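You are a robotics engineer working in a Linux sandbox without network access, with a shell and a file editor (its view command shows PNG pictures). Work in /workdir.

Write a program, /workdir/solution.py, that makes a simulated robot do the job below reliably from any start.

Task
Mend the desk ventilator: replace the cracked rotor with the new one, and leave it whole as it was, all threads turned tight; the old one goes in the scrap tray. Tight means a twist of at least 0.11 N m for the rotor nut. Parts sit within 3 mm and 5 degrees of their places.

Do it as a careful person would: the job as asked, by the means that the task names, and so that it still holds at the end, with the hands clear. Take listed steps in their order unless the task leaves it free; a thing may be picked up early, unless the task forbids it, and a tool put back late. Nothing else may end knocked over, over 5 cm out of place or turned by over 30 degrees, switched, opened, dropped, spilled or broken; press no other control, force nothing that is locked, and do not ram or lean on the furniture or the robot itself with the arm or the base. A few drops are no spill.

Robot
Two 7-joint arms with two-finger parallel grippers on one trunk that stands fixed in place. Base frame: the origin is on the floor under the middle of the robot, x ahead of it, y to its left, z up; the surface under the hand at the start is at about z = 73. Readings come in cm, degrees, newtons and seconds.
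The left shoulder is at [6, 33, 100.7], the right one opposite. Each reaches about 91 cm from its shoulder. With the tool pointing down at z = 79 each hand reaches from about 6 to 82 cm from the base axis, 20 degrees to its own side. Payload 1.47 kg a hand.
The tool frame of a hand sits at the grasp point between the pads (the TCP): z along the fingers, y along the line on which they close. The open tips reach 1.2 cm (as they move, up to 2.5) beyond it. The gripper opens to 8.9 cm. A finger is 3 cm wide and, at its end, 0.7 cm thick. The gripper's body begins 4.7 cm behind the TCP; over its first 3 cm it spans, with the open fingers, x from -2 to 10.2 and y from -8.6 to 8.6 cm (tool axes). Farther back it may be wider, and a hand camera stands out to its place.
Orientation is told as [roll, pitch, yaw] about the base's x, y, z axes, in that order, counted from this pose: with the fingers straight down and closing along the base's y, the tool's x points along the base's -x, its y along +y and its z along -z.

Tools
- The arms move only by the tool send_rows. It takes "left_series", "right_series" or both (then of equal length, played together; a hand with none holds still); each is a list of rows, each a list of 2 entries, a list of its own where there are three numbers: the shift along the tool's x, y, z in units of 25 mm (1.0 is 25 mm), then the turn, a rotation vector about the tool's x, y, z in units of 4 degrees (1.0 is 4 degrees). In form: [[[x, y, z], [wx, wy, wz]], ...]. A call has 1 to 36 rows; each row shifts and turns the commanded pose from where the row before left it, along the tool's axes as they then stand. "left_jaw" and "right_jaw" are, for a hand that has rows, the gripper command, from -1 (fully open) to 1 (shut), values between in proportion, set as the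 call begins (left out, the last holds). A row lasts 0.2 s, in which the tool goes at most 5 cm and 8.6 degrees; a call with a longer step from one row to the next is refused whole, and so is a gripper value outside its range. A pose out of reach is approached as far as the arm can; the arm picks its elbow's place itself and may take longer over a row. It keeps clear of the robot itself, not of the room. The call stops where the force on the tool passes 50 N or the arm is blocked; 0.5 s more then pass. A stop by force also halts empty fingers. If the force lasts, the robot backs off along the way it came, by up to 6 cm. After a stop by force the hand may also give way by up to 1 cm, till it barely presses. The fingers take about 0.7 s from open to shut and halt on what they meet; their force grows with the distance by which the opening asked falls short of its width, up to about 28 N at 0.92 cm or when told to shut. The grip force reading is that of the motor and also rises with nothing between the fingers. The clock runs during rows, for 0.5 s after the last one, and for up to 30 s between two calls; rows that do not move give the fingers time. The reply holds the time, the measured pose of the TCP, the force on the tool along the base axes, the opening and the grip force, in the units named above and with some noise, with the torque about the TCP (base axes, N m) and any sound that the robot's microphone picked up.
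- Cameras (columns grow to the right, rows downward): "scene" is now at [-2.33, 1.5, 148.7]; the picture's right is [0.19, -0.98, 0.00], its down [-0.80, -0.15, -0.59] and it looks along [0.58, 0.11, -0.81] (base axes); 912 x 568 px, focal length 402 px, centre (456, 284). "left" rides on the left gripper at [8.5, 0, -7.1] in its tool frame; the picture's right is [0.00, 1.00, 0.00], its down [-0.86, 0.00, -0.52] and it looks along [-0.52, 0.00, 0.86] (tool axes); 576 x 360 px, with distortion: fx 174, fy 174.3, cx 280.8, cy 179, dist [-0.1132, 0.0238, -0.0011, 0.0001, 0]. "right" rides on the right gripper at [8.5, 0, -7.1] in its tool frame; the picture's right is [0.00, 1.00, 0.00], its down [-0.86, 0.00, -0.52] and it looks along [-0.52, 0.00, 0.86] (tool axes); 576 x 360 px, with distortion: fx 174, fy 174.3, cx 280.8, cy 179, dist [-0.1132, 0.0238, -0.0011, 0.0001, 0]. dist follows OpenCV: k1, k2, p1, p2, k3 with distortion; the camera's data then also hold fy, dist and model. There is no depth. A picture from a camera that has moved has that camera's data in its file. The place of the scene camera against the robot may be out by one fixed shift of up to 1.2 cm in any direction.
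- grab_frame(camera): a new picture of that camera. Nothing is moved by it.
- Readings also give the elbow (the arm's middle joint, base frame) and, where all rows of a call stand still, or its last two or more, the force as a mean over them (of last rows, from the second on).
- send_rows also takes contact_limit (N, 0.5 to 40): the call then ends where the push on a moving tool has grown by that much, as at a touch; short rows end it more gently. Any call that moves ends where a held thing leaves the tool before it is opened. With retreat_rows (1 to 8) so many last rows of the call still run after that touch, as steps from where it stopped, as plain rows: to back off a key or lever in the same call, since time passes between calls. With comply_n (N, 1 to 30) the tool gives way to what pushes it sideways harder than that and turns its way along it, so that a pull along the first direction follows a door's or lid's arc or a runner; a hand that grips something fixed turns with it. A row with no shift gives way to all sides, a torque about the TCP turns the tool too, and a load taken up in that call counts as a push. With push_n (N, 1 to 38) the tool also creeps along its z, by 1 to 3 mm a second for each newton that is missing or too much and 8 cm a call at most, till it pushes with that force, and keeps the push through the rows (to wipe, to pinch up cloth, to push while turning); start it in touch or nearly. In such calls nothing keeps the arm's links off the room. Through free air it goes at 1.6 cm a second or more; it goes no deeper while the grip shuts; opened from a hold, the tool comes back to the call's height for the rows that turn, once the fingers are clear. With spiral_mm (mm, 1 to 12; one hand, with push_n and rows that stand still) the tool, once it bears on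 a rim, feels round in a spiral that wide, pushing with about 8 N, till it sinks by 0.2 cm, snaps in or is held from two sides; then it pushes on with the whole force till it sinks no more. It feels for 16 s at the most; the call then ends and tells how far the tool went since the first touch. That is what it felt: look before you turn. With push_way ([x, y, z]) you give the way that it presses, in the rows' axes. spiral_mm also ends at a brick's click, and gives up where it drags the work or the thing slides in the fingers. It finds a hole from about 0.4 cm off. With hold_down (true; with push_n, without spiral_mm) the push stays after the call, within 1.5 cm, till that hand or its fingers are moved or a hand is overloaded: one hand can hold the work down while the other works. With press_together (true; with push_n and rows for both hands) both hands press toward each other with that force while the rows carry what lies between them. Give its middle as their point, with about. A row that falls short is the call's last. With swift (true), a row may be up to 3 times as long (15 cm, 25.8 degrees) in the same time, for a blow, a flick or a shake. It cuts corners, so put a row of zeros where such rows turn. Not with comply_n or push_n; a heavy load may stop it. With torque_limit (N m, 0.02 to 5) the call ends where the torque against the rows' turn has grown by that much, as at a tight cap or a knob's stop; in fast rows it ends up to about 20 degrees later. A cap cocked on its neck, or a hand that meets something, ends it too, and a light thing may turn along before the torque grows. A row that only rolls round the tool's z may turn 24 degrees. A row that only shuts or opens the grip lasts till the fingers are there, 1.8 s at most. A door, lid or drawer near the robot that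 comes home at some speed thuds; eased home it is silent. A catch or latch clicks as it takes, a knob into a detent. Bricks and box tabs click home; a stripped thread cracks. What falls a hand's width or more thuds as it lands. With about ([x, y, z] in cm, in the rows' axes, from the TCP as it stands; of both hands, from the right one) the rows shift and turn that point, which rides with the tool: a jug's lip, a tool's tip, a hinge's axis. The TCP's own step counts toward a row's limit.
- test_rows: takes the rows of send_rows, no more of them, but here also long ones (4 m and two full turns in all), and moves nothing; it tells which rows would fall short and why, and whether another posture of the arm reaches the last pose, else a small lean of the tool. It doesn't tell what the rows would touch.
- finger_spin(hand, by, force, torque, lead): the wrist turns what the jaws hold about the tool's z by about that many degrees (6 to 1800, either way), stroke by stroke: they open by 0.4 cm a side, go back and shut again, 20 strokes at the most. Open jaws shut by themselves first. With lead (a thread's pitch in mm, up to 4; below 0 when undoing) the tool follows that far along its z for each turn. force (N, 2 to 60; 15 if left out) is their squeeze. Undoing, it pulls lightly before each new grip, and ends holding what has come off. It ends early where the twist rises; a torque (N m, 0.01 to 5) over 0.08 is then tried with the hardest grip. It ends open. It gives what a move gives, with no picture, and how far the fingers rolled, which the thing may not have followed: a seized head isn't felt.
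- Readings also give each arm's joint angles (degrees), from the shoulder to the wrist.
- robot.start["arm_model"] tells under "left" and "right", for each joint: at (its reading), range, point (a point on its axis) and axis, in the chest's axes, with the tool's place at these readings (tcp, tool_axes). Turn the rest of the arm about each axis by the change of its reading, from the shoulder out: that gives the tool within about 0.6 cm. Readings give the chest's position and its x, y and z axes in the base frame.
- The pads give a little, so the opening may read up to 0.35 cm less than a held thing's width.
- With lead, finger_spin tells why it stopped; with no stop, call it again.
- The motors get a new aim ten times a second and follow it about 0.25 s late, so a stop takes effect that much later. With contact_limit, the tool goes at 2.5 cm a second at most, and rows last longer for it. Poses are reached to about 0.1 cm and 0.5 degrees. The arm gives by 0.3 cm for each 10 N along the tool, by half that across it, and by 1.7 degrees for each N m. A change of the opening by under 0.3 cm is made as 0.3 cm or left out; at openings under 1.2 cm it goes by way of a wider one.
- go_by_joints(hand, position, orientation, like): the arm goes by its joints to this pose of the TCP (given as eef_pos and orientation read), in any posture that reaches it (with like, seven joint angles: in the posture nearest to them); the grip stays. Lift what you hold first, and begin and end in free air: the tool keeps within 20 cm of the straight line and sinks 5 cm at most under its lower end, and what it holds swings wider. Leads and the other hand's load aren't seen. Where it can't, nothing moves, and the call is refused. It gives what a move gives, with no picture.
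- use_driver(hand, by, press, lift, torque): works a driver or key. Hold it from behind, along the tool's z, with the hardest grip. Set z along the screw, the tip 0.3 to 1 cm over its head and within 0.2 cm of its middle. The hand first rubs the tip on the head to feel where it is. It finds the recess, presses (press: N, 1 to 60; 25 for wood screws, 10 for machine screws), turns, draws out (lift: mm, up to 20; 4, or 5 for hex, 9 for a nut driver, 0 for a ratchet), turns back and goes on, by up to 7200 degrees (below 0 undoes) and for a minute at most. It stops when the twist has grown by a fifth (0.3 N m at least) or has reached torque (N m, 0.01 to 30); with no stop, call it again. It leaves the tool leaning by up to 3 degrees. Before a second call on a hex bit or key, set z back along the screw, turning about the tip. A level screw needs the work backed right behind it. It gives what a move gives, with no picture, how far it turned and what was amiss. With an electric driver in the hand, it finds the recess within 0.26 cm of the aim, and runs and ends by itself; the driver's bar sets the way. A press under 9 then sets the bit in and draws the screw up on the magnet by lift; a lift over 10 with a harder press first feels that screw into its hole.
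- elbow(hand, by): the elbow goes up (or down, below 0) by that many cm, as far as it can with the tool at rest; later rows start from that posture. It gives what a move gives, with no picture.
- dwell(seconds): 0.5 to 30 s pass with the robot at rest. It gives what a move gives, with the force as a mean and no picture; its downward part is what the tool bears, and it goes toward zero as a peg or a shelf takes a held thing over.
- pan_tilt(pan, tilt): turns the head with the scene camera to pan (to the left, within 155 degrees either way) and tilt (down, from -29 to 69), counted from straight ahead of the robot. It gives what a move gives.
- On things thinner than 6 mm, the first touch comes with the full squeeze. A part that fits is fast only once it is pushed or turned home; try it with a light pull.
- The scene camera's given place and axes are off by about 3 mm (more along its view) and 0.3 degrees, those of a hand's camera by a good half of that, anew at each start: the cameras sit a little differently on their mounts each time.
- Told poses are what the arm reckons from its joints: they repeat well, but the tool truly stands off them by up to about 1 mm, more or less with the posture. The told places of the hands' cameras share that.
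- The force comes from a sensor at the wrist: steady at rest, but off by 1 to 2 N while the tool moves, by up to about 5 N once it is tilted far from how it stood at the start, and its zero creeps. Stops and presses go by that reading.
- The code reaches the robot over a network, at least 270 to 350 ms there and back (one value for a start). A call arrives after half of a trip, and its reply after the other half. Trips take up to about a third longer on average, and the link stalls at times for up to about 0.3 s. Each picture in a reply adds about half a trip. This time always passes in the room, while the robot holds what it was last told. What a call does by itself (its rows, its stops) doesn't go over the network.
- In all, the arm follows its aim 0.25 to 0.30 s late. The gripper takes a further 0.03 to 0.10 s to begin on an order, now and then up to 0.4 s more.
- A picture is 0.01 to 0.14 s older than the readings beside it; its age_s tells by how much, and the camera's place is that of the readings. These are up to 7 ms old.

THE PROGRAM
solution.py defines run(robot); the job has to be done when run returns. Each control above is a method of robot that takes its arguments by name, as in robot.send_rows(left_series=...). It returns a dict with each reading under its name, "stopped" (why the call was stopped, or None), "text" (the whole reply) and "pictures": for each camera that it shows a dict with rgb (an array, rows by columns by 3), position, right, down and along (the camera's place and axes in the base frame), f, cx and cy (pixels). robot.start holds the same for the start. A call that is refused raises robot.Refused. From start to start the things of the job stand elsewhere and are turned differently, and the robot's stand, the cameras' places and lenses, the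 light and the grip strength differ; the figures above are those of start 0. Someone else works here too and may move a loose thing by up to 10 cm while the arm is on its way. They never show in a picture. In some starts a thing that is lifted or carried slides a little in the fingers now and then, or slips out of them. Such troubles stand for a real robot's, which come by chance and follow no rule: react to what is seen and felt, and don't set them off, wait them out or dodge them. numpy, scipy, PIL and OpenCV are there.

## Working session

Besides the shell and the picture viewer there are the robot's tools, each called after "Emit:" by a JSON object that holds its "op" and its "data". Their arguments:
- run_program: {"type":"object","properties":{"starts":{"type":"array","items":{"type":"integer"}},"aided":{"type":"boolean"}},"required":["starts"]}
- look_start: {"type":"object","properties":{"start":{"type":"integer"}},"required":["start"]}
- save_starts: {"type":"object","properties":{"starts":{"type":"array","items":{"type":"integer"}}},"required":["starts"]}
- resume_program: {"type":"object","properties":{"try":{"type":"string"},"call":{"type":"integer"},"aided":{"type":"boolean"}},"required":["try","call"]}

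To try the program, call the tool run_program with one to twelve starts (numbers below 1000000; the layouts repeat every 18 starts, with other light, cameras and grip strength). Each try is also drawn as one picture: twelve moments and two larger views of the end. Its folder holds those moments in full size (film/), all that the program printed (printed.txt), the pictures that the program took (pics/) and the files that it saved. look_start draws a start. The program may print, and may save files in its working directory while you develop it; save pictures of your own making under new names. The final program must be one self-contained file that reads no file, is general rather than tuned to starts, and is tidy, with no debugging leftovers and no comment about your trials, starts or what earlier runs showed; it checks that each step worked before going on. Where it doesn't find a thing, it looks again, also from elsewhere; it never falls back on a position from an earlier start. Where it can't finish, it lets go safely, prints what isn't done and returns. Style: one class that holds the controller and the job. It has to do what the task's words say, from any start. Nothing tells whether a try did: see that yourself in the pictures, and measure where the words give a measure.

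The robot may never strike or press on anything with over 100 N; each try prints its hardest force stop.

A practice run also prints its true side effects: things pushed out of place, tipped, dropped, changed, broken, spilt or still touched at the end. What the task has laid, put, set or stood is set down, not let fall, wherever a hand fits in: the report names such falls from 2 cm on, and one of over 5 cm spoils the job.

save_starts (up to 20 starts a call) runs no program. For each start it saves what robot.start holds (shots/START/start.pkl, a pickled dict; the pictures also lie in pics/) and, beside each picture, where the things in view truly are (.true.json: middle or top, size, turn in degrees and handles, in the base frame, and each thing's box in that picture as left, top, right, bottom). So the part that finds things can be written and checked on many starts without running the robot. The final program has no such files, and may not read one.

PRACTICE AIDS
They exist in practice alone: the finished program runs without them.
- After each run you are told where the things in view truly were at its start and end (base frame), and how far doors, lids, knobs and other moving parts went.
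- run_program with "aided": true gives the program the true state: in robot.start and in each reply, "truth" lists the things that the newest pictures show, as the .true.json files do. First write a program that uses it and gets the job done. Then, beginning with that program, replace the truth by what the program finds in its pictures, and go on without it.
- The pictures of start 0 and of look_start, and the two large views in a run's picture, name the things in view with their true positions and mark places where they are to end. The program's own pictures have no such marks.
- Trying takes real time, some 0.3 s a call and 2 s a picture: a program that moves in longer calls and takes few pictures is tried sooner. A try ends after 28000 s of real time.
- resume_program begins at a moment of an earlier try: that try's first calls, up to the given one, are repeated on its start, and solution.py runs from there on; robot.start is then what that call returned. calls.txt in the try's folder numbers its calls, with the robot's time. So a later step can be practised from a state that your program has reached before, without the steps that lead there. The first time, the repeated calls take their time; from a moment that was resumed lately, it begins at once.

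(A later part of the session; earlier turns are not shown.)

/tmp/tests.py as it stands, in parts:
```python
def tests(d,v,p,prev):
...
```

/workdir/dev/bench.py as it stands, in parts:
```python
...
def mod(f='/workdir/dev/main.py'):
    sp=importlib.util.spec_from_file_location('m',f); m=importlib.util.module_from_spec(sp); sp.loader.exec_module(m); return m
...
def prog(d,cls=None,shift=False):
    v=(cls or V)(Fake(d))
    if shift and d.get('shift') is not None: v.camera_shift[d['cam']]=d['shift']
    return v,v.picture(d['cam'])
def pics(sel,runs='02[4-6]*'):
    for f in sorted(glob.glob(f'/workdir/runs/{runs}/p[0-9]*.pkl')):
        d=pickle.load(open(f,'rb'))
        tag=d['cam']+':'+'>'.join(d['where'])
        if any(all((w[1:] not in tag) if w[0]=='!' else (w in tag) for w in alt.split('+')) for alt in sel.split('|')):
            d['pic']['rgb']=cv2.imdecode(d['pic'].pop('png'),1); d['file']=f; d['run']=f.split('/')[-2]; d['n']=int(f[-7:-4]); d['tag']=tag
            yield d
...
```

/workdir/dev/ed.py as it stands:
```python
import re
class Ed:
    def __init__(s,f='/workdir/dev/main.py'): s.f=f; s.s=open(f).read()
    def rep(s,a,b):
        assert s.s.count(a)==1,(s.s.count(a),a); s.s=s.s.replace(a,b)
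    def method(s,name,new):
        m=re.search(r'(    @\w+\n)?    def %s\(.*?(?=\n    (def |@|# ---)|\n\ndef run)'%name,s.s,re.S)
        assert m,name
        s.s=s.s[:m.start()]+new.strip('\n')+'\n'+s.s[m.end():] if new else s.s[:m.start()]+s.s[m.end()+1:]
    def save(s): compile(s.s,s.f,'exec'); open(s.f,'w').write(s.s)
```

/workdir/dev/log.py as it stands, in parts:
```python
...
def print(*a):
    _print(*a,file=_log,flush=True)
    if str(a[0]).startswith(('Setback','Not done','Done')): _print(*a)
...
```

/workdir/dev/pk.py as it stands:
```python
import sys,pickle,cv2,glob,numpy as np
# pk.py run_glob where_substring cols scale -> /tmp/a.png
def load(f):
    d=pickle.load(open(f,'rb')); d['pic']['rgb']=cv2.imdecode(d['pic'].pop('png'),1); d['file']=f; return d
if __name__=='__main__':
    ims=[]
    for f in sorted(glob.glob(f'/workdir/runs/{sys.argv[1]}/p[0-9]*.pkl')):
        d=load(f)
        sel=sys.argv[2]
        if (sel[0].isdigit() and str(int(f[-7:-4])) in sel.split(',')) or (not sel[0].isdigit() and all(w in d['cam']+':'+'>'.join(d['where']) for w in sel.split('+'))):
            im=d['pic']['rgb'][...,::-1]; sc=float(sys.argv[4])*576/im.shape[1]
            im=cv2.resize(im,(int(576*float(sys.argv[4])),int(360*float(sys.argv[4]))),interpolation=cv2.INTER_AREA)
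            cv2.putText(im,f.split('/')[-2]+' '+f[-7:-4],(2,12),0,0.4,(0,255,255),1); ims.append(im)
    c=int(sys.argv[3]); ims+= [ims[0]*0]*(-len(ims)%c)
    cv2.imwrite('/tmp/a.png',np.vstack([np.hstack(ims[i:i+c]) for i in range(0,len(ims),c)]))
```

View /tmp/a.png

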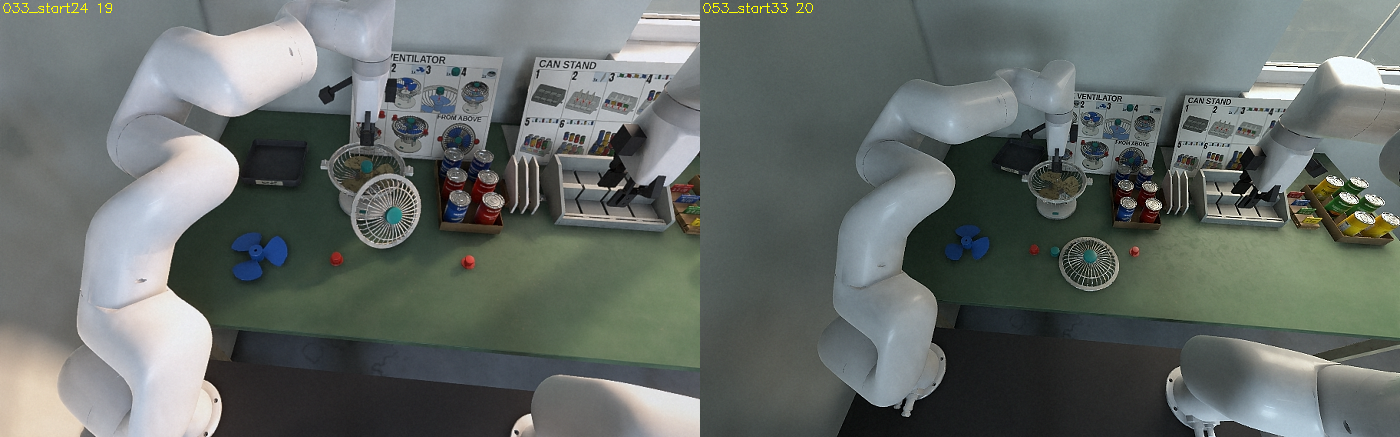

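```bash
cd /workdir/dev && python - <<'EOF'
from ed import Ed
e=Ed()
e.rep('''            under_glare = rgb[..., 1:].min(axis=-1) - rgb[..., 0] > 24
            return (((green - red > 0.55) & (blue - red > 0.35)) | under_glare) & (blue - green < 0.1)
''','''            under_glare = (rgb[..., 1:].min(axis=-1) - rgb[..., 0] > 24) & (blue - green < 0.1)
            return ((green - red > 0.55) & (blue - red > 0.35) & (blue - green < 0.2)) | under_glare
''')
e.rep('(red - blue > 0.25) & (red - green > -0.08)','(red - blue > 0.22) & (red - green > -0.08)')
e.save()
EOF
cat > t23.py <<'EOF'
from bench import *
from main import *
import collections
exec(open('/tmp/tests.py').read())
OLD=mod('/workdir/dev/main_v5.py').VentilatorMender
N=0; tray=None; prev={}
for g in sys.argv[1:]:
 for d in pics(':',g):
    if d.get('centre') is None: continue
    d['tray']=tray; r=[]
    for cls in(OLD,V):
        v,p=prog(d,cls,shift=True)
        try: r.append(dict(tests(d,v,p,prev.get(cls))))
        except Exception as x: r.append({})
        if 'look_down' in d['where']: prev[cls]=p
    ref,got=r
    if ref.get('tray scene') is not None: tray=ref['tray scene']
    for k,a in ref.items():
        b=got.get(k); N+=1
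        if k!='shaft fit_nut new rotor' and ((a is None)!=(b is None) or a is not None and np.linalg.norm(a-b)>(0.08 if k.startswith(('measure','seated','lug')) else 0.5)):
            print(d['run'],d['n'],k,None if a is None else a.round(2),None if b is None else b.round(2),d['tag'][-60:])
print(N)
EOF
(timeout 570 python t23.py '053_*' > /tmp/o1 2>&1 & timeout 570 python t23.py '047_*' '05[0-2]*' > /tmp/o2 2>&1 & wait); cat /tmp/o1; echo; cat /tmp/o2
```

```text
053_start33 34 scene guard None [40.15 -7.84] d>pick_up>make_ready>find_loose>find_loose>look_around>scene
053_start41 19 shaft scrap_old_rotor old rotor [0.] [1.] left:scrap_old_rotor>survey>measure
053_start41 21 tray None [70.24 24.42] left:scrap_old_rotor>find_tray>look_into_tray
053_start41 23 tray None [70.24 24.22] left:scrap_old_rotor>find_tray>look_into_tray
053_start41 25 tray None [70.24 24.42] left:scrap_old_rotor>find_tray>look_into_tray
053_start41 38 shaft scrap_old_rotor old rotor [0.] [1.] left:scrap_old_rotor>survey>measure
053_start41 40 tray None [70.23 24.28] left:scrap_old_rotor>find_tray>look_into_tray
053_start41 42 tray None [70.43 24.28] left:scrap_old_rotor>find_tray>look_into_tray
053_start41 55 shaft scrap_old_rotor old rotor [0.] [1.] left:scrap_old_rotor>survey>measure
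053_start41 57 tray None [70.25 24.23] left:scrap_old_rotor>find_tray>look_into_tray
053_start41 70 shaft scrap_old_rotor old rotor [0.] [1.] left:scrap_old_rotor>survey>measure
053_start41 72 tray None [70.25 24.25] left:scrap_old_rotor>find_tray>look_into_tray
053_start41 85 shaft scrap_old_rotor old rotor [0.] [1.] left:scrap_old_rotor>survey>measure
053_start41 98 shaft scrap_old_rotor old rotor [0.] [1.] left:scrap_old_rotor>survey>measure
053_start41 111 shaft scrap_old_rotor old rotor [0.] [1.] left:scrap_old_rotor>survey>measure
053_start41 124 shaft scrap_old_rotor old rotor [0.] [1.] left:scrap_old_rotor>survey>measure
053_start41 126 tray None [70.44 24.25] left:scrap_old_rotor>find_tray>look_into_tray
053_start41 128 tray None [70.24 24.25] left:scrap_old_rotor>find_tray>look_into_tray
1060

1970
```

```bash
cd /workdir && cp dev/main.py dev/main_v6.py && cat dev/main.py dev/log.py > solution.py && awk 'length>118' dev/main.py; df -h /workdir | tail -1
```

```text
/dev/vda        252G  5.0G   77G   7% /
```

Emit:
{"op": "run_program", "data": {"starts": [41,505,509,511,42,43,44,45,46,47,48,49]}}

```text
start 41: the program ran to its end; ended at 1080 s after 333 calls; force stops 0; side effects: none; picture: runs/055_start41/film.png
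truly, at the start (base frame, cm): new rotor middle [45.0, 24.8, 74.4], turned 135.0 degrees; front guard middle [59.0, -2.0, 87.9], turned -90.0 degrees; rotor nut middle [59.0, -2.0, 86.0], turned -90.0 degrees; guard clip middle [59.0, 8.8, 87.2], turned -90.0 degrees; guard clip middle [59.0, -12.8, 87.2], turned -90.0 degrees; cracked rotor middle [59.0, -2.6, 83.6], turned -90.0 degrees; scrap top [70.4, 24.4, 73.4], turned -96.0 degrees; herring can middle [53.7, -26.4, 77.8], turned -56.0 degrees; desk ventilator middle [59.0, -2.0, 80.1], turned -90.0 degrees; tomato paste can middle [53.7, -34.7, 77.8], turned -73.0 degrees; tomato paste can middle [62.0, -26.3, 77.8], turned -100.0 degrees; tomato paste can middle [62.0, -34.7, 77.8], turned -88.0 degrees
truly, at the end (base frame, cm): new rotor middle [58.1, -1.8, 83.6], turned 165.0 degrees; front guard middle [58.8, -2.0, 87.9], turned -89.0 degrees; rotor nut middle [58.8, -1.9, 86.0], turned -88.0 degrees; guard clip middle [58.6, 8.9, 87.2], turned -90.0 degrees; guard clip middle [58.9, -12.7, 87.2], turned -134.0 degrees; cracked rotor middle [70.6, 23.9, 74.8], turned -63.0 degrees; scrap top [70.4, 24.4, 73.4], turned -96.0 degrees; tomato paste can middle [53.7, -34.7, 77.8], turned -73.0 degrees; herring can middle [53.7, -26.4, 77.8], turned -56.0 degrees; tomato paste can middle [62.0, -34.7, 77.8], turned -88.0 degrees; divider middle [64.0, -42.7, 78.2], turned -90.0 degrees; divider middle [64.0, -45.5, 78.2], turned -90.0 degrees; divider middle [64.0, -48.3, 78.2], turned -90.0 degrees; tomato paste can middle [62.0, -26.3, 77.8], turned -100.0 degrees; divider block middle [64.0, -45.5, 74.2], turned 0.0 degrees; card tray middle [62.0, -30.5, 74.7], turned -90.0 degrees
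Done.

start 505: the program ran to its end; ended at 1096 s after 328 calls; force stops 0; side effects: none; picture: runs/055_start505/film.png
truly, at the start (base frame, cm): new rotor middle [37.4, 9.7, 74.4], turned -137.0 degrees; front guard middle [59.0, -2.0, 87.9], turned -90.0 degrees; rotor nut middle [59.0, -2.0, 86.0], turned -90.0 degrees; guard clip middle [59.0, 8.8, 87.2], turned -90.0 degrees; guard clip middle [59.0, -12.8, 87.2], turned -90.0 degrees; cracked rotor middle [59.0, -2.6, 83.6], turned -90.0 degrees; scrap top [69.0, 25.3, 73.4], turned -92.0 degrees; desk ventilator middle [59.0, -2.0, 80.1], turned -90.0 degrees; herring can middle [53.7, -26.3, 77.8], turned -56.0 degrees; tomato paste can middle [62.0, -26.3, 77.8], turned -100.0 degrees; tomato paste can middle [53.7, -34.6, 77.8], turned -73.0 degrees
truly, at the end (base frame, cm): new rotor middle [58.5, -2.4, 83.6], turned -138.0 degrees; front guard middle [59.0, -1.8, 87.9], turned -90.0 degrees; rotor nut middle [58.9, -1.9, 86.1], turned 7.0 degrees; guard clip middle [58.8, 8.9, 87.2], turned -105.0 degrees; guard clip middle [59.0, -12.7, 87.2], turned -134.0 degrees; cracked rotor middle [69.2, 24.6, 74.8], turned -58.0 degrees; scrap top [69.0, 25.3, 73.4], turned -92.0 degrees; tomato paste can middle [53.7, -34.6, 77.8], turned -73.0 degrees; herring can middle [53.7, -26.3, 77.8], turned -56.0 degrees; tomato paste can middle [62.0, -34.6, 77.8], turned -88.0 degrees; divider middle [64.0, -42.7, 78.2], turned -90.0 degrees; divider middle [64.0, -45.5, 78.2], turned -90.0 degrees; divider middle [64.0, -48.3, 78.2], turned -90.0 degrees; tomato paste can middle [62.0, -26.3, 77.8], turned -100.0 degrees; divider block middle [64.0, -45.5, 74.2], turned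 0.0 degrees; card tray middle [62.0, -30.5, 74.7], turned -90.0 degrees
Done.

start 509: the program ran to its end; ended at 1264 s after 425 calls; force stops 0; side effects: none; picture: runs/055_start509/film.png
truly, at the start (base frame, cm): new rotor middle [45.0, 24.8, 74.4], turned 135.0 degrees; front guard middle [59.0, -2.0, 87.9], turned -90.0 degrees; rotor nut middle [59.0, -2.0, 86.0], turned -90.0 degrees; guard clip middle [59.0, 8.8, 87.2], turned -90.0 degrees; guard clip middle [59.0, -12.8, 87.2], turned -90.0 degrees; cracked rotor middle [59.0, -2.6, 83.6], turned -90.0 degrees; scrap top [70.4, 24.4, 73.4], turned -96.0 degrees; herring can middle [53.7, -26.4, 77.8], turned -56.0 degrees; tomato paste can middle [53.7, -34.7, 77.8], turned -73.0 degrees; desk ventilator middle [59.0, -2.0, 80.1], turned -90.0 degrees; tomato paste can middle [62.0, -26.3, 77.8], turned -100.0 degrees; scrap tray middle [70.4, 24.4, 74.4], turned -96.0 degrees
truly, at the end (base frame, cm): new rotor middle [58.0, -1.4, 83.6], turned 170.0 degrees; front guard middle [58.6, -1.5, 87.9], turned -90.0 degrees; rotor nut middle [58.7, -1.5, 86.0], turned -101.0 degrees; guard clip middle [60.5, 9.1, 87.2], turned -90.0 degrees; guard clip middle [56.9, -12.2, 87.2], turned 47.0 degrees; cracked rotor middle [70.8, 23.8, 74.8], turned -63.0 degrees; scrap top [70.4, 24.4, 73.4], turned -96.0 degrees; tomato paste can middle [53.7, -34.7, 77.8], turned -73.0 degrees; herring can middle [53.7, -26.4, 77.8], turned -56.0 degrees; tomato paste can middle [62.0, -34.7, 77.8], turned -88.0 degrees; divider middle [64.0, -42.7, 78.2], turned -90.0 degrees; divider middle [64.0, -45.5, 78.2], turned -90.0 degrees; divider middle [64.0, -48.3, 78.2], turned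 -90.0 degrees; tomato paste can middle [62.0, -26.3, 77.8], turned -100.0 degrees; divider block middle [64.0, -45.5, 74.2], turned 0.0 degrees; card tray middle [62.0, -30.5, 74.7], turned -90.0 degrees
Setback in 'fit the right clip': the right clip is not in the fingers
Done.

start 511: the program ran to its end; ended at 1276 s after 480 calls; force stops 2, the hardest at 80 N; side effects: cf body was pushed out of place; picture: runs/055_start511/film.png
truly, at the start (base frame, cm): new rotor middle [41.8, 26.5, 74.4], turned 166.0 degrees; front guard middle [64.0, 8.0, 87.9], turned -90.0 degrees; rotor nut middle [64.0, 8.0, 86.0], turned -90.0 degrees; guard clip middle [64.0, 18.8, 87.2], turned -90.0 degrees; guard clip middle [64.0, -2.8, 87.2], turned -90.0 degrees; cracked rotor middle [64.0, 7.4, 83.6], turned -90.0 degrees; scrap top [79.7, 33.5, 73.4], turned -100.0 degrees; herring can middle [58.7, -16.3, 77.8], turned -56.0 degrees; tomato paste can middle [58.7, -24.6, 77.8], turned -73.0 degrees; tomato paste can middle [67.0, -16.3, 77.8], turned -100.0 degrees; desk ventilator middle [64.0, 8.0, 80.1], turned -90.0 degrees; tomato paste can middle [67.0, -24.6, 77.8], turned -88.0 degrees; card tray middle [67.0, -20.5, 74.7], turned -90.0 degrees; herring can middle [75.3, -16.3, 77.8], turned -140.0 degrees; herring can middle [75.3, -24.6, 77.8], turned -139.0 degrees; divider middle [69.0, -32.7, 78.2], turned -90.0 degrees
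truly, at the end (base frame, cm): new rotor middle [42.2, 15.9, 84.7], turned 168.0 degrees; front guard middle [40.0, -4.0, 75.4], turned -105.0 degrees; rotor nut middle [42.8, 16.3, 87.7], turned -74.0 degrees; guard clip middle [45.0, -19.0, 74.0], turned 50.0 degrees; cracked rotor middle [80.3, 32.8, 74.8], turned -68.0 degrees; scrap top [79.7, 33.5, 73.4], turned -100.0 degrees; desk ventilator middle [43.0, 15.1, 81.3], turned -87.0 degrees; tomato paste can middle [58.7, -24.6, 77.8], turned -73.0 degrees; divider middle [69.0, -38.3, 78.2], turned -90.0 degrees; divider middle [69.0, -35.5, 78.2], turned -90.0 degrees; divider middle [69.0, -32.7, 78.2], turned -90.0 degrees; tomato paste can middle [67.0, -24.6, 77.8], turned -88.0 degrees; divider block middle [69.0, -35.5, 74.2], turned 0.0 degrees; herring can middle [58.7, -16.3, 77.8], turned -56.0 degrees; tomato paste can middle [67.0, -16.3, 77.8], turned -100.0 degrees; card tray middle [67.0, -20.5, 74.7], turned -90.0 degrees
Setback in 'take the right clip off': the right clip is not in the fingers
Setback in 'take the right clip off': the right clip is not in the fingers
Setback in 'screw the nut on tight': the nut does not go onto its seat
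Setback in clearing the left hand: stopped in row 5 (left hand): the force on the tool passed its limit at 80 N (the readings are from after the stop); the commanded pose is now the measured one
Setback in clearing the left hand: stopped in row 6 (left hand): the force on the tool passed its limit at 50 N (the readings are from after the stop); the commanded pose is now the measured one
Setback in 'screw the nut on tight': the ventilator's rim is not in sight
Setback in 'screw the nut on tight': the ventilator's rim is not in sight
Setback in 'screw the nut on tight': the ventilator's rim is not in sight
Setback in 'screw the nut on tight': the ventilator's rim is not in sight
Setback in 'screw the nut on tight': the ventilator's rim is not in sight
Setback in 'screw the nut on tight': the ventilator's rim is not in sight
Setback in 'screw the nut on tight': the ventilator's rim is not in sight
Not done: screw the nut on tight; fit the guard; fit the left clip; fit the right clip

start 42: the program ran to its end; ended at 1056 s after 337 calls; force stops 0; side effects: none; picture: runs/055_start42/film.png
truly, at the start (base frame, cm): new rotor middle [42.9, 29.5, 74.4], turned 46.0 degrees; front guard middle [64.0, 3.0, 87.9], turned -90.0 degrees; rotor nut middle [64.0, 3.0, 86.0], turned -90.0 degrees; guard clip middle [64.0, 13.8, 87.2], turned -90.0 degrees; guard clip middle [64.0, -7.8, 87.2], turned -90.0 degrees; cracked rotor middle [64.0, 2.4, 83.6], turned -90.0 degrees; scrap top [75.8, 31.8, 73.4], turned -89.0 degrees; tomato paste can middle [58.7, -29.6, 77.8], turned -73.0 degrees; divider middle [69.0, -43.3, 78.2], turned -90.0 degrees; divider middle [69.0, -40.5, 78.2], turned -90.0 degrees
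truly, at the end (base frame, cm): new rotor middle [63.5, 3.7, 83.6], turned 86.0 degrees; front guard middle [63.4, 3.1, 87.9], turned -89.0 degrees; rotor nut middle [63.5, 3.0, 86.0], turned -119.0 degrees; guard clip middle [64.4, 13.8, 87.2], turned -89.0 degrees; guard clip middle [62.7, -7.8, 87.2], turned -89.0 degrees; cracked rotor middle [76.0, 31.1, 74.8], turned -64.0 degrees; scrap top [75.8, 31.8, 73.4], turned -89.0 degrees; tomato paste can middle [58.7, -29.6, 77.8], turned -73.0 degrees; herring can middle [58.7, -21.3, 77.8], turned -56.0 degrees; divider middle [69.0, -43.3, 78.2], turned -90.0 degrees; divider middle [69.0, -40.5, 78.2], turned -90.0 degrees; tomato paste can middle [67.0, -29.6, 77.8], turned -88.0 degrees; divider middle [69.0, -37.7, 78.2], turned -90.0 degrees; desk ventilator middle [63.5, 3.0, 80.1], turned -94.0 degrees; divider block middle [69.0, -40.5, 74.2], turned 0.0 degrees; tomato paste can middle [67.0, -21.3, 77.8], turned -100.0 degrees
Done.

start 43: the program ran to its end; ended at 1103 s after 340 calls; force stops 0; side effects: none; picture: runs/055_start43/film.png
truly, at the start (base frame, cm): new rotor middle [41.8, 26.4, 74.4], turned 166.0 degrees; front guard middle [64.0, 8.0, 87.9], turned -90.0 degrees; rotor nut middle [64.0, 8.0, 86.0], turned -90.0 degrees; guard clip middle [64.0, 18.8, 87.2], turned -90.0 degrees; guard clip middle [64.0, -2.8, 87.2], turned -90.0 degrees; cracked rotor middle [64.0, 7.4, 83.6], turned -90.0 degrees; scrap top [79.8, 33.4, 73.4], turned -100.0 degrees; herring can middle [58.7, -16.4, 77.8], turned -56.0 degrees; tomato paste can middle [58.7, -24.7, 77.8], turned -73.0 degrees; tomato paste can middle [67.0, -16.3, 77.8], turned -100.0 degrees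; desk ventilator middle [64.0, 8.0, 80.1], turned -90.0 degrees; tomato paste can middle [67.0, -24.7, 77.8], turned -88.0 degrees
truly, at the end (base frame, cm): new rotor middle [63.4, 7.9, 83.6], turned -164.0 degrees; front guard middle [64.0, 8.1, 87.9], turned -90.0 degrees; rotor nut middle [64.0, 8.1, 86.1], turned -16.0 degrees; guard clip middle [64.0, 18.9, 87.2], turned -60.0 degrees; guard clip middle [63.9, -2.7, 87.2], turned -90.0 degrees; cracked rotor middle [80.2, 32.9, 74.8], turned -66.0 degrees; scrap top [79.8, 33.4, 73.4], turned -100.0 degrees; tomato paste can middle [58.7, -24.7, 77.8], turned -73.0 degrees; desk ventilator middle [64.0, 8.1, 80.1], turned -90.0 degrees; divider middle [69.0, -38.3, 78.2], turned -90.0 degrees; divider middle [69.0, -35.5, 78.2], turned -90.0 degrees; divider middle [69.0, -32.7, 78.2], turned -90.0 degrees; tomato paste can middle [67.0, -24.7, 77.8], turned -88.0 degrees; divider block middle [69.0, -35.5, 74.2], turned 0.0 degrees; herring can middle [58.7, -16.4, 77.8], turned -56.0 degrees; tomato paste can middle [67.0, -16.3, 77.8], turned -100.0 degrees
Setback in 'fit the new rotor': the new rotor is not in the fingers
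Done.

start 44: the program ran to its end; ended at 758 s after 356 calls; force stops 0; side effects: cf clip on the floor; picture: runs/055_start44/film.png
truly, at the start (base frame, cm): new rotor middle [40.2, 23.8, 74.4], turned 19.0 degrees; front guard middle [59.0, -2.0, 87.9], turned -90.0 degrees; rotor nut middle [59.0, -2.0, 86.0], turned -90.0 degrees; guard clip middle [59.0, 8.8, 87.2], turned -90.0 degrees; guard clip middle [59.0, -12.8, 87.2], turned -90.0 degrees; cracked rotor middle [59.0, -2.6, 83.6], turned -90.0 degrees; scrap top [68.9, 28.2, 73.4], turned -96.0 degrees; herring can middle [53.7, -26.3, 77.8], turned -56.0 degrees; desk ventilator middle [59.0, -2.0, 80.1], turned -90.0 degrees; tomato paste can middle [53.7, -34.6, 77.8], turned -73.0 degrees; tomato paste can middle [62.0, -26.3, 77.8], turned -100.0 degrees
truly, at the end (base frame, cm): new rotor middle [40.2, 23.8, 74.4], turned 19.0 degrees; front guard middle [59.1, -2.0, 87.9], turned -90.0 degrees; rotor nut middle [59.1, -2.0, 86.0], turned -90.0 degrees; guard clip middle [59.1, -12.8, 87.2], turned -90.0 degrees; cracked rotor middle [59.0, -2.6, 83.6], turned -90.0 degrees; scrap top [68.9, 28.2, 73.4], turned -96.0 degrees; tomato paste can middle [53.7, -34.6, 77.8], turned -73.0 degrees; herring can middle [53.7, -26.3, 77.8], turned -56.0 degrees; tomato paste can middle [62.0, -34.6, 77.8], turned -88.0 degrees; divider middle [64.0, -42.7, 78.2], turned -90.0 degrees; divider middle [64.0, -45.5, 78.2], turned -90.0 degrees; divider middle [64.0, -48.3, 78.2], turned -90.0 degrees; tomato paste can middle [62.0, -26.3, 77.8], turned -100.0 degrees; divider block middle [64.0, -45.5, 74.2], turned 0.0 degrees; card tray middle [62.0, -30.5, 74.7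], turned -90.0 degrees; herring can middle [70.3, -34.6, 77.8], turned -139.0 degrees
Setback in 'take the left clip off': the left clip is not in the fingers
Setback in 'take the left clip off': the left clip is not in the fingers
Setback in 'take the left clip off': the left clip is nowhere to be seen
Setback in 'take the left clip off': the left clip is nowhere to be seen
Setback in 'take the left clip off': the left clip is nowhere to be seen
Setback in 'take the left clip off': the left clip is nowhere to be seen
Setback in 'take the left clip off': the left clip is nowhere to be seen
Setback in 'take the left clip off': the left clip is nowhere to be seen
Not done: take the left clip off; take the right clip off; take the guard off; unscrew the nut; put the old rotor in the scrap tray; fit the new rotor; screw the nut on tight; fit the guard; fit the left clip; fit the right clip

start 45: the program ran to its end; ended at 1115 s after 342 calls; force stops 0; side effects: none; picture: runs/055_start45/film.png
truly, at the start (base frame, cm): new rotor middle [56.9, 29.5, 74.4], turned -8.0 degrees; front guard middle [59.0, -2.0, 87.9], turned -90.0 degrees; rotor nut middle [59.0, -2.0, 86.0], turned -90.0 degrees; guard clip middle [59.0, 8.8, 87.2], turned -90.0 degrees; guard clip middle [59.0, -12.8, 87.2], turned -90.0 degrees; cracked rotor middle [59.0, -2.6, 83.6], turned -90.0 degrees; scrap top [78.0, 23.6, 73.4], turned -88.0 degrees; herring can middle [53.7, -26.3, 77.8], turned -56.0 degrees; desk ventilator middle [59.0, -2.0, 80.1], turned -90.0 degrees; tomato paste can middle [62.0, -26.3, 77.8], turned -100.0 degrees; tomato paste can middle [53.7, -34.6, 77.8], turned -73.0 degrees; tomato paste can middle [62.0, -34.6, 77.8], turned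 -88.0 degrees; card tray middle [62.0, -30.5, 74.7], turned -90.0 degrees; herring can middle [70.3, -26.3, 77.8], turned -140.0 degrees; herring can middle [70.3, -34.6, 77.8], turned -139.0 degrees; divider middle [64.0, -42.7, 78.2], turned -90.0 degrees
truly, at the end (base frame, cm): new rotor middle [59.4, -1.4, 83.6], turned 53.0 degrees; front guard middle [58.9, -1.9, 87.9], turned -91.0 degrees; rotor nut middle [59.0, -1.9, 86.1], turned -84.0 degrees; guard clip middle [59.1, 8.9, 87.2], turned -90.0 degrees; guard clip middle [59.0, -12.7, 87.2], turned -90.0 degrees; cracked rotor middle [78.0, 23.1, 74.8], turned -65.0 degrees; scrap top [78.0, 23.6, 73.4], turned -88.0 degrees; tomato paste can middle [53.7, -34.6, 77.8], turned -73.0 degrees; herring can middle [53.7, -26.3, 77.8], turned -56.0 degrees; tomato paste can middle [62.0, -34.6, 77.8], turned -88.0 degrees; divider middle [64.0, -42.7, 78.2], turned -90.0 degrees; divider middle [64.0, -45.5, 78.2], turned -90.0 degrees; divider middle [64.0, -48.3, 78.2], turned -90.0 degrees; tomato paste can middle [62.0, -26.3, 77.8], turned -100.0 degrees; divider block middle [64.0, -45.5, 74.2], turned 0.0 degrees; card tray middle [62.0, -30.5, 74.7], turned -90.0 degrees
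Done.

start 46: the program ran to its end; ended at 1128 s after 354 calls; force stops 0; side effects: none; picture: runs/055_start46/film.png
truly, at the start (base frame, cm): new rotor middle [43.1, 22.6, 74.4], turned -81.0 degrees; front guard middle [59.0, -2.0, 87.9], turned -90.0 degrees; rotor nut middle [59.0, -2.0, 86.0], turned -90.0 degrees; guard clip middle [59.0, 8.8, 87.2], turned -90.0 degrees; guard clip middle [59.0, -12.8, 87.2], turned -90.0 degrees; cracked rotor middle [59.0, -2.6, 83.6], turned -90.0 degrees; scrap top [73.5, 25.2, 73.4], turned -104.0 degrees; herring can middle [53.7, -26.3, 77.8], turned -56.0 degrees; desk ventilator middle [59.0, -2.0, 80.1], turned -90.0 degrees; tomato paste can middle [53.7, -34.6, 77.8], turned -73.0 degrees; tomato paste can middle [62.0, -26.3, 77.8], turned -100.0 degrees; scrap tray middle [73.5, 25.2, 74.4], turned -104.0 degrees
truly, at the end (base frame, cm): new rotor middle [59.0, -2.6, 83.6], turned -82.0 degrees; front guard middle [58.9, -2.0, 87.9], turned -90.0 degrees; rotor nut middle [58.9, -2.0, 86.0], turned -74.0 degrees; guard clip middle [59.0, 8.8, 87.2], turned -91.0 degrees; guard clip middle [58.9, -12.8, 87.2], turned -171.0 degrees; cracked rotor middle [73.9, 24.7, 74.8], turned -63.0 degrees; scrap top [73.5, 25.2, 73.4], turned -104.0 degrees; tomato paste can middle [53.7, -34.6, 77.8], turned -73.0 degrees; herring can middle [53.7, -26.3, 77.8], turned -56.0 degrees; tomato paste can middle [62.0, -34.6, 77.8], turned -88.0 degrees; divider middle [64.0, -42.7, 78.2], turned -90.0 degrees; divider middle [64.0, -45.5, 78.2], turned -90.0 degrees; divider middle [64.0, -48.3, 78.2], turned -90.0 degrees; tomato paste can middle [62.0, -26.3, 77.8], turned -100.0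 degrees; divider block middle [64.0, -45.5, 74.2], turned 0.0 degrees; card tray middle [62.0, -30.5, 74.7], turned -90.0 degrees
Setback in 'fit the right clip': the right clip is not in the fingers
Done.

start 47: the program ran to its end; ended at 1100 s after 334 calls; force stops 0; side effects: none; picture: runs/055_start47/film.png
truly, at the start (base frame, cm): new rotor middle [48.0, 29.6, 74.4], turned 60.0 degrees; front guard middle [59.0, -2.0, 87.9], turned -90.0 degrees; rotor nut middle [59.0, -2.0, 86.0], turned -90.0 degrees; guard clip middle [59.0, 8.8, 87.2], turned -90.0 degrees; guard clip middle [59.0, -12.8, 87.2], turned -90.0 degrees; cracked rotor middle [59.0, -2.6, 83.6], turned -90.0 degrees; scrap top [74.7, 25.0, 73.4], turned -105.0 degrees; desk ventilator middle [59.0, -2.0, 80.1], turned -90.0 degrees; herring can middle [53.7, -26.3, 77.8], turned -56.0 degrees
truly, at the end (base frame, cm): new rotor middle [58.4, -1.4, 83.6], turned 119.0 degrees; front guard middle [58.7, -2.0, 87.9], turned -88.0 degrees; rotor nut middle [58.8, -2.0, 86.1], turned -82.0 degrees; guard clip middle [58.9, 8.8, 87.2], turned -91.0 degrees; guard clip middle [58.6, -12.8, 87.2], turned -89.0 degrees; cracked rotor middle [75.1, 24.5, 74.8], turned -63.0 degrees; scrap top [74.7, 25.0, 73.4], turned -105.0 degrees; tomato paste can middle [53.7, -34.6, 77.8], turned -73.0 degrees; herring can middle [53.7, -26.3, 77.8], turned -56.0 degrees; tomato paste can middle [62.0, -34.6, 77.8], turned -88.0 degrees; divider middle [64.0, -42.7, 78.2], turned -90.0 degrees; divider middle [64.0, -45.5, 78.2], turned -90.0 degrees; divider middle [64.0, -48.3, 78.2], turned -90.0 degrees; tomato paste can middle [62.0, -26.3, 77.8], turned -100.0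 degrees; divider block middle [64.0, -45.5, 74.2], turned 0.0 degrees; card tray middle [62.0, -30.5, 74.7], turned -90.0 degrees
Done.

start 48: the program ran to its end; ended at 1050 s after 336 calls; force stops 0; side effects: none; picture: runs/055_start48/film.png
truly, at the start (base frame, cm): new rotor middle [42.3, 27.2, 74.4], turned 111.0 degrees; front guard middle [59.0, -2.0, 87.9], turned -90.0 degrees; rotor nut middle [59.0, -2.0, 86.0], turned -90.0 degrees; guard clip middle [59.0, 8.8, 87.2], turned -90.0 degrees; guard clip middle [59.0, -12.8, 87.2], turned -90.0 degrees; cracked rotor middle [59.0, -2.6, 83.6], turned -90.0 degrees; scrap top [80.4, 21.9, 73.4], turned -92.0 degrees; herring can middle [53.7, -26.3, 77.8], turned -56.0 degrees; desk ventilator middle [59.0, -2.0, 80.1], turned -90.0 degrees; tomato paste can middle [53.7, -34.6, 77.8], turned -73.0 degrees; tomato paste can middle [62.0, -26.3, 77.8], turned -100.0 degrees
truly, at the end (base frame, cm): new rotor middle [58.2, -1.9, 83.6], turned 169.0 degrees; front guard middle [58.8, -2.0, 87.9], turned -89.0 degrees; rotor nut middle [58.9, -2.0, 86.1], turned -51.0 degrees; guard clip middle [59.1, 8.8, 87.2], turned -89.0 degrees; guard clip middle [58.7, -12.8, 87.2], turned -90.0 degrees; cracked rotor middle [80.8, 21.2, 74.8], turned -65.0 degrees; scrap top [80.4, 21.9, 73.4], turned -92.0 degrees; tomato paste can middle [53.7, -34.6, 77.8], turned -73.0 degrees; herring can middle [53.7, -26.3, 77.8], turned -56.0 degrees; tomato paste can middle [62.0, -34.6, 77.8], turned -88.0 degrees; divider middle [64.0, -42.7, 78.2], turned -90.0 degrees; divider middle [64.0, -45.5, 78.2], turned -90.0 degrees; divider middle [64.0, -48.3, 78.2], turned -90.0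 degrees; tomato paste can middle [62.0, -26.3, 77.8], turned -100.0 degrees; divider block middle [64.0, -45.5, 74.2], turned 0.0 degrees; card tray middle [62.0, -30.5, 74.7], turned -90.0 degrees
Done.

start 49: the program ran to its end; ended at 1073 s after 326 calls; force stops 0; side effects: none; picture: runs/055_start49/film.png
truly, at the start (base frame, cm): new rotor middle [57.9, 25.9, 74.4], turned -1.0 degrees; front guard middle [59.0, 3.0, 87.9], turned -90.0 degrees; rotor nut middle [59.0, 3.0, 86.0], turned -90.0 degrees; guard clip middle [59.0, 13.8, 87.2], turned -90.0 degrees; guard clip middle [59.0, -7.8, 87.2], turned -90.0 degrees; cracked rotor middle [59.0, 2.4, 83.6], turned -90.0 degrees; scrap top [76.5, 28.3, 73.4], turned -87.0 degrees; herring can middle [53.7, -21.3, 77.8], turned -56.0 degrees; tomato paste can middle [53.7, -29.6, 77.8], turned -73.0 degrees; desk ventilator middle [59.0, 3.0, 80.1], turned -90.0 degrees; tomato paste can middle [62.0, -21.3, 77.8], turned -100.0 degrees; tomato paste can middle [62.0, -29.6, 77.8], turned -88.0 degrees; card tray middle [62.0, -25.5, 74.7], turned -90.0 degrees
truly, at the end (base frame, cm): new rotor middle [59.5, 3.1, 83.6], turned -1.0 degrees; front guard middle [58.9, 3.1, 87.9], turned -90.0 degrees; rotor nut middle [58.9, 3.1, 86.1], turned -81.0 degrees; guard clip middle [58.8, 13.9, 87.2], turned -90.0 degrees; guard clip middle [59.0, -7.7, 87.2], turned -90.0 degrees; cracked rotor middle [76.9, 27.9, 74.8], turned -63.0 degrees; scrap top [76.5, 28.3, 73.4], turned -87.0 degrees; tomato paste can middle [53.7, -29.6, 77.8], turned -73.0 degrees; divider middle [64.0, -43.3, 78.2], turned -90.0 degrees; divider middle [64.0, -40.5, 78.2], turned -90.0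 degrees; divider middle [64.0, -37.7, 78.2], turned -90.0 degrees; tomato paste can middle [62.0, -29.6, 77.8], turned -88.0 degrees; herring can middle [53.7, -21.3, 77.8], turned -56.0 degrees; desk ventilator middle [58.9, 3.1, 80.1], turned -90.0 degrees; divider block middle [64.0, -40.5, 74.2], turned 0.0 degrees; tomato paste can middle [62.0, -21.3, 77.8], turned -100.0 degrees
Done.
```

```bash
cd /workdir; cat dev/ll.sh; grep -n "Setback" runs/055_start511/log.txt | cut -c1-150; grep -n "fit_nut" runs/055_start511/log.txt | head -48 | sed 's/ J=.*E=[-0-9]*//' | cut -c1-330
```

```text
#!/bin/bash
# ll.sh run from to [width]
awk -v a=$2 -v b=$3 '/^#[0-9]+ /{n=substr($1,2)+0} n>=a&&n<=b' /workdir/runs/$1/log.txt | sed -E 's/ J=\[[^]]*\]//; s/ Tz=[^ ]*//' | cut -c1-${4:-220}
92:Setback in 'take the right clip off': the right clip is not in the fingers
226:Setback in 'take the right clip off': the right clip is not in the fingers
391:Setback in 'screw the nut on tight': the nut does not go onto its seat
396:Setback in clearing the left hand: stopped in row 5 (left hand): the force on the tool passed its limit at 80 N (the readings are from after the s
402:Setback in clearing the left hand: stopped in row 6 (left hand): the force on the tool passed its limit at 50 N (the readings are from after the s
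418:Setback in 'screw the nut on tight': the ventilator's rim is not in sight
432:Setback in 'screw the nut on tight': the ventilator's rim is not in sight
446:Setback in 'screw the nut on tight': the ventilator's rim is not in sight
460:Setback in 'screw the nut on tight': the ventilator's rim is not in sight
474:Setback in 'screw the nut on tight': the ventilator's rim is not in sight
488:Setback in 'screw the nut on tight': the ventilator's rim is not in sight
502:Setback in 'screw the nut on tight': the ventilator's rim is not in sight
370:#357 PIC 56 left fit_nut>survey>measure
371:#358 PIC 57 scene fit_nut>pick_up>make_ready>find_loose>find_loose>look_around>scene
372:#359 1036.3 fit_nut>pick_up>make_ready>find_loose>find_loose>examine>look_down>travel l  p=[34.13,4.19,94.87] o=[0.2,-0.1,-90.2] F=[-0.2,-0.4,0.8] Tz=0.03 gap=6.02 
373:#360 PIC 58 left fit_nut>pick_up>make_ready>find_loose>find_loose>examine>look_down
374:#361 1038.7 fit_nut>pick_up>make_ready>find_loose>find_loose>examine>inspect>sight>measure>travel l  p=[34.88,13.59,95.07] o=[0.1,0.0,-90.2] F=[0.0,-0.4,0.9] Tz=0.03 gap=6.02 
375:#362 1044.7 fit_nut>pick_up>make_ready>find_loose>find_loose>examine>inspect>sight>measure>approach l  p=[34.96,13.63,82.57] o=[-0.1,0.3,-89.7] F=[0.2,-0.3,0.9] Tz=0.03 gap=6.02 
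376:#363 PIC 59 left fit_nut>pick_up>make_ready>find_loose>find_loose>examine>inspect>sight>measure
379:#364 1046.7 fit_nut>pick_up>grip>jaw l  p=[34.95,13.61,82.58] o=[0.0,0.3,-89.7] F=[0.0,-0.5,0.8] Tz=0.03 gap=4.93 
380:#365 1049.4 fit_nut>pick_up>grip>settle>approach l  p=[34.97,13.57,78.45] o=[0.0,-0.2,-90.2] F=[0.1,-0.4,0.9] Tz=0.04 gap=4.93 
381:#366 1051.5 fit_nut>pick_up>grip l  p=[34.93,13.67,75.93] o=[0.0,-0.1,-90.2] F=[0.4,-0.5,0.4] Tz=0.03 gap=4.93 
382:#367 1053.1 fit_nut>pick_up>grip>jaw l  p=[34.9,13.67,75.94] o=[-0.1,-0.1,-90.2] F=[0.2,-0.7,0.9] Tz=0.03 gap=2.91 
383:#368 1056.0 fit_nut>pick_up>take>rise>shift l  p=[34.92,13.67,95.01] o=[-0.1,-0.2,-90.2] F=[0.4,-0.5,0.7] Tz=0.03 gap=2.88 
384:#369 1059.4 fit_nut>insert>travel l  p=[64.03,8.03,94.99] o=[0.0,0.0,-89.8] F=[0.1,-0.5,0.8] Tz=0.03 gap=2.88 
385:#370 1062.3 fit_nut>insert>settle>approach l  p=[63.9,7.89,90.0] o=[0.0,0.0,-89.8] F=[0.5,-0.6,0.8] Tz=0.03 gap=2.88 
386:#371 1064.2 fit_nut>insert>touch l  p=[63.96,7.94,89.5] o=[0.0,0.0,-89.8] F=[0.4,-0.2,1.2] Tz=0.05 gap=2.88 ['TOUCH']
387:#372 1081.7 fit_nut>insert l {'push_n': 5,'spiral_mm': 3} p=[63.92,7.98,89.49] o=[0.1,0.1,-93.2] F=[-3.6,1.5,6.7] Tz=0.03 gap=2.88 ['the left tool went since the first touch: [-0.04,0.04,0.0]']
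388:#373 1085.6 fit_nut>insert>ease>press l {'push_n': 1} p=[63.91,7.97,89.49] o=[0.2,0.5,-93.2] F=[0.3,-0.4,0.7] Tz=0.04 gap=2.88 
389:#374 1103.2 fit_nut>insert l {'push_n': 5,'spiral_mm': 3} p=[63.83,8.05,89.48] o=[0.2,0.7,-95.6] F=[-2.3,-2.2,7.0] Tz=0.01 gap=2.88 ['the left tool went since the first touch: [-0.09,0.07,0.0]']
390:#375 1107.1 fit_nut>insert>ease>press l {'push_n': 1} p=[63.82,8.05,89.48] o=[0.3,0.7,-96.0] F=[0.0,-0.7,1.0] Tz=0.05 gap=2.88 
408:#390 1135.1 fit_nut>survey>measure>travel l  p=[64.0,7.89,96.85] o=[-0.2,0.1,-90.0] F=[0.3,-0.7,0.6] Tz=0.03 gap=4.51 
409:#391 1136.4 fit_nut>survey>measure>jaw l  p=[63.98,7.91,96.84] o=[-0.1,0.1,-90.0] F=[0.0,-0.5,0.7] Tz=0.03 gap=6.02 
410:#392 1138.3 fit_nut>survey>measure>approach l  p=[63.97,7.9,94.49] o=[-0.1,0.1,-90.0] F=[0.2,-0.5,0.5] Tz=0.03 gap=6.02 
411:#393 PIC 62 left fit_nut>survey>measure
412:#394 1140.7 fit_nut>survey>measure>travel l  p=[56.87,7.94,94.97] o=[0.0,0.1,-90.0] F=[0.3,-0.9,0.7] Tz=0.04 gap=6.02 
413:#395 1142.0 fit_nut>survey>measure>approach l  p=[56.98,7.9,94.36] o=[-0.1,-0.4,-90.0] F=[0.3,-0.3,0.4] Tz=0.03 gap=6.02 
414:#396 PIC 63 left fit_nut>survey>measure
415:#397 1144.5 fit_nut>survey>measure>travel l  p=[63.95,14.93,95.12] o=[-0.1,0.0,-90.0] F=[0.4,-0.7,1.1] Tz=0.03 gap=6.02 
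416:#398 1145.8 fit_nut>survey>measure>approach l  p=[63.96,14.89,94.33] o=[0.3,0.1,-90.0] F=[0.4,-0.6,0.8] Tz=0.03 gap=6.02 
417:#399 PIC 64 left fit_nut>survey>measure
422:#403 1156.4 fit_nut>survey>measure>travel l  p=[63.92,7.9,96.85] o=[-0.1,0.1,-90.0] F=[0.2,-0.6,0.5] Tz=0.03 gap=7.62 
423:#404 1157.7 fit_nut>survey>measure>jaw l  p=[63.92,7.92,96.9] o=[0.0,0.0,-90.0] F=[0.5,-0.7,0.7] Tz=0.03 gap=6.02 
424:#405 1159.8 fit_nut>survey>measure>approach l  p=[63.9,7.9,94.44] o=[0.0,0.1,-90.0] F=[0.5,-0.2,0.7] Tz=0.03 gap=6.02 
425:#406 PIC 65 left fit_nut>survey>measure
426:#407 1162.1 fit_nut>survey>measure>travel l  p=[56.87,7.9,94.89] o=[0.1,0.1,-90.0] F=[0.2,-0.6,1.0] Tz=0.03 gap=6.02 
427:#408 1163.2 fit_nut>survey>measure>approach l  p=[57.03,7.9,94.51] o=[0.0,-0.4,-90.0] F=[0.6,-0.4,0.7] Tz=0.04 gap=6.02 
428:#409 PIC 66 left fit_nut>survey>measure
429:#410 1165.6 fit_nut>survey>measure>travel l  p=[63.9,14.91,94.94] o=[-0.5,0.0,-90.1] F=[0.5,-0.9,0.9] Tz=0.03 gap=6.02 
430:#411 1167.0 fit_nut>survey>measure>approach l  p=[63.99,14.87,94.43] o=[0.1,0.1,-90.0] F=[0.3,-0.6,0.8] Tz=0.03 gap=6.02 
431:#412 PIC 67 left fit_nut>survey>measure
436:#416 1176.4 fit_nut>survey>measure>travel l  p=[63.98,7.89,97.01] o=[0.0,0.2,-90.1] F=[0.1,-0.2,0.6] Tz=0.03 gap=7.62 
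437:#417 1177.7 fit_nut>survey>measure>jaw l  p=[63.98,7.95,97.01] o=[0.1,0.1,-89.6] F=[0.5,-0.7,0.6] Tz=0.04 gap=6.02 
438:#418 1179.8 fit_nut>survey>measure>approach l  p=[63.93,7.82,94.43] o=[0.1,-0.3,-90.0] F=[0.3,-0.8,0.5] Tz=0.03 gap=6.02 
439:#419 PIC 68 left fit_nut>survey>measure
440:#420 1182.0 fit_nut>survey>measure>travel l  p=[56.94,7.99,94.94] o=[0.0,0.2,-90.4] F=[0.3,-0.4,0.5] Tz=0.02 gap=6.02 
441:#421 1183.3 fit_nut>survey>measure>approach l  p=[56.96,7.87,94.53] o=[-0.5,0.1,-89.9] F=[0.5,-0.6,0.9] Tz=0.04 gap=6.02 
442:#422 PIC 69 left fit_nut>survey>measure
443:#423 1185.8 fit_nut>survey>measure>travel l  p=[63.91,14.9,94.99] o=[0.0,-0.3,-89.9] F=[0.1,-0.3,0.8] Tz=0.03 gap=6.02 
444:#424 1187.1 fit_nut>survey>measure>approach l  p=[63.97,14.96,94.45] o=[0.1,-0.2,-89.9] F=[0.2,-0.8,1.0] Tz=0.03 gap=6.02 
```

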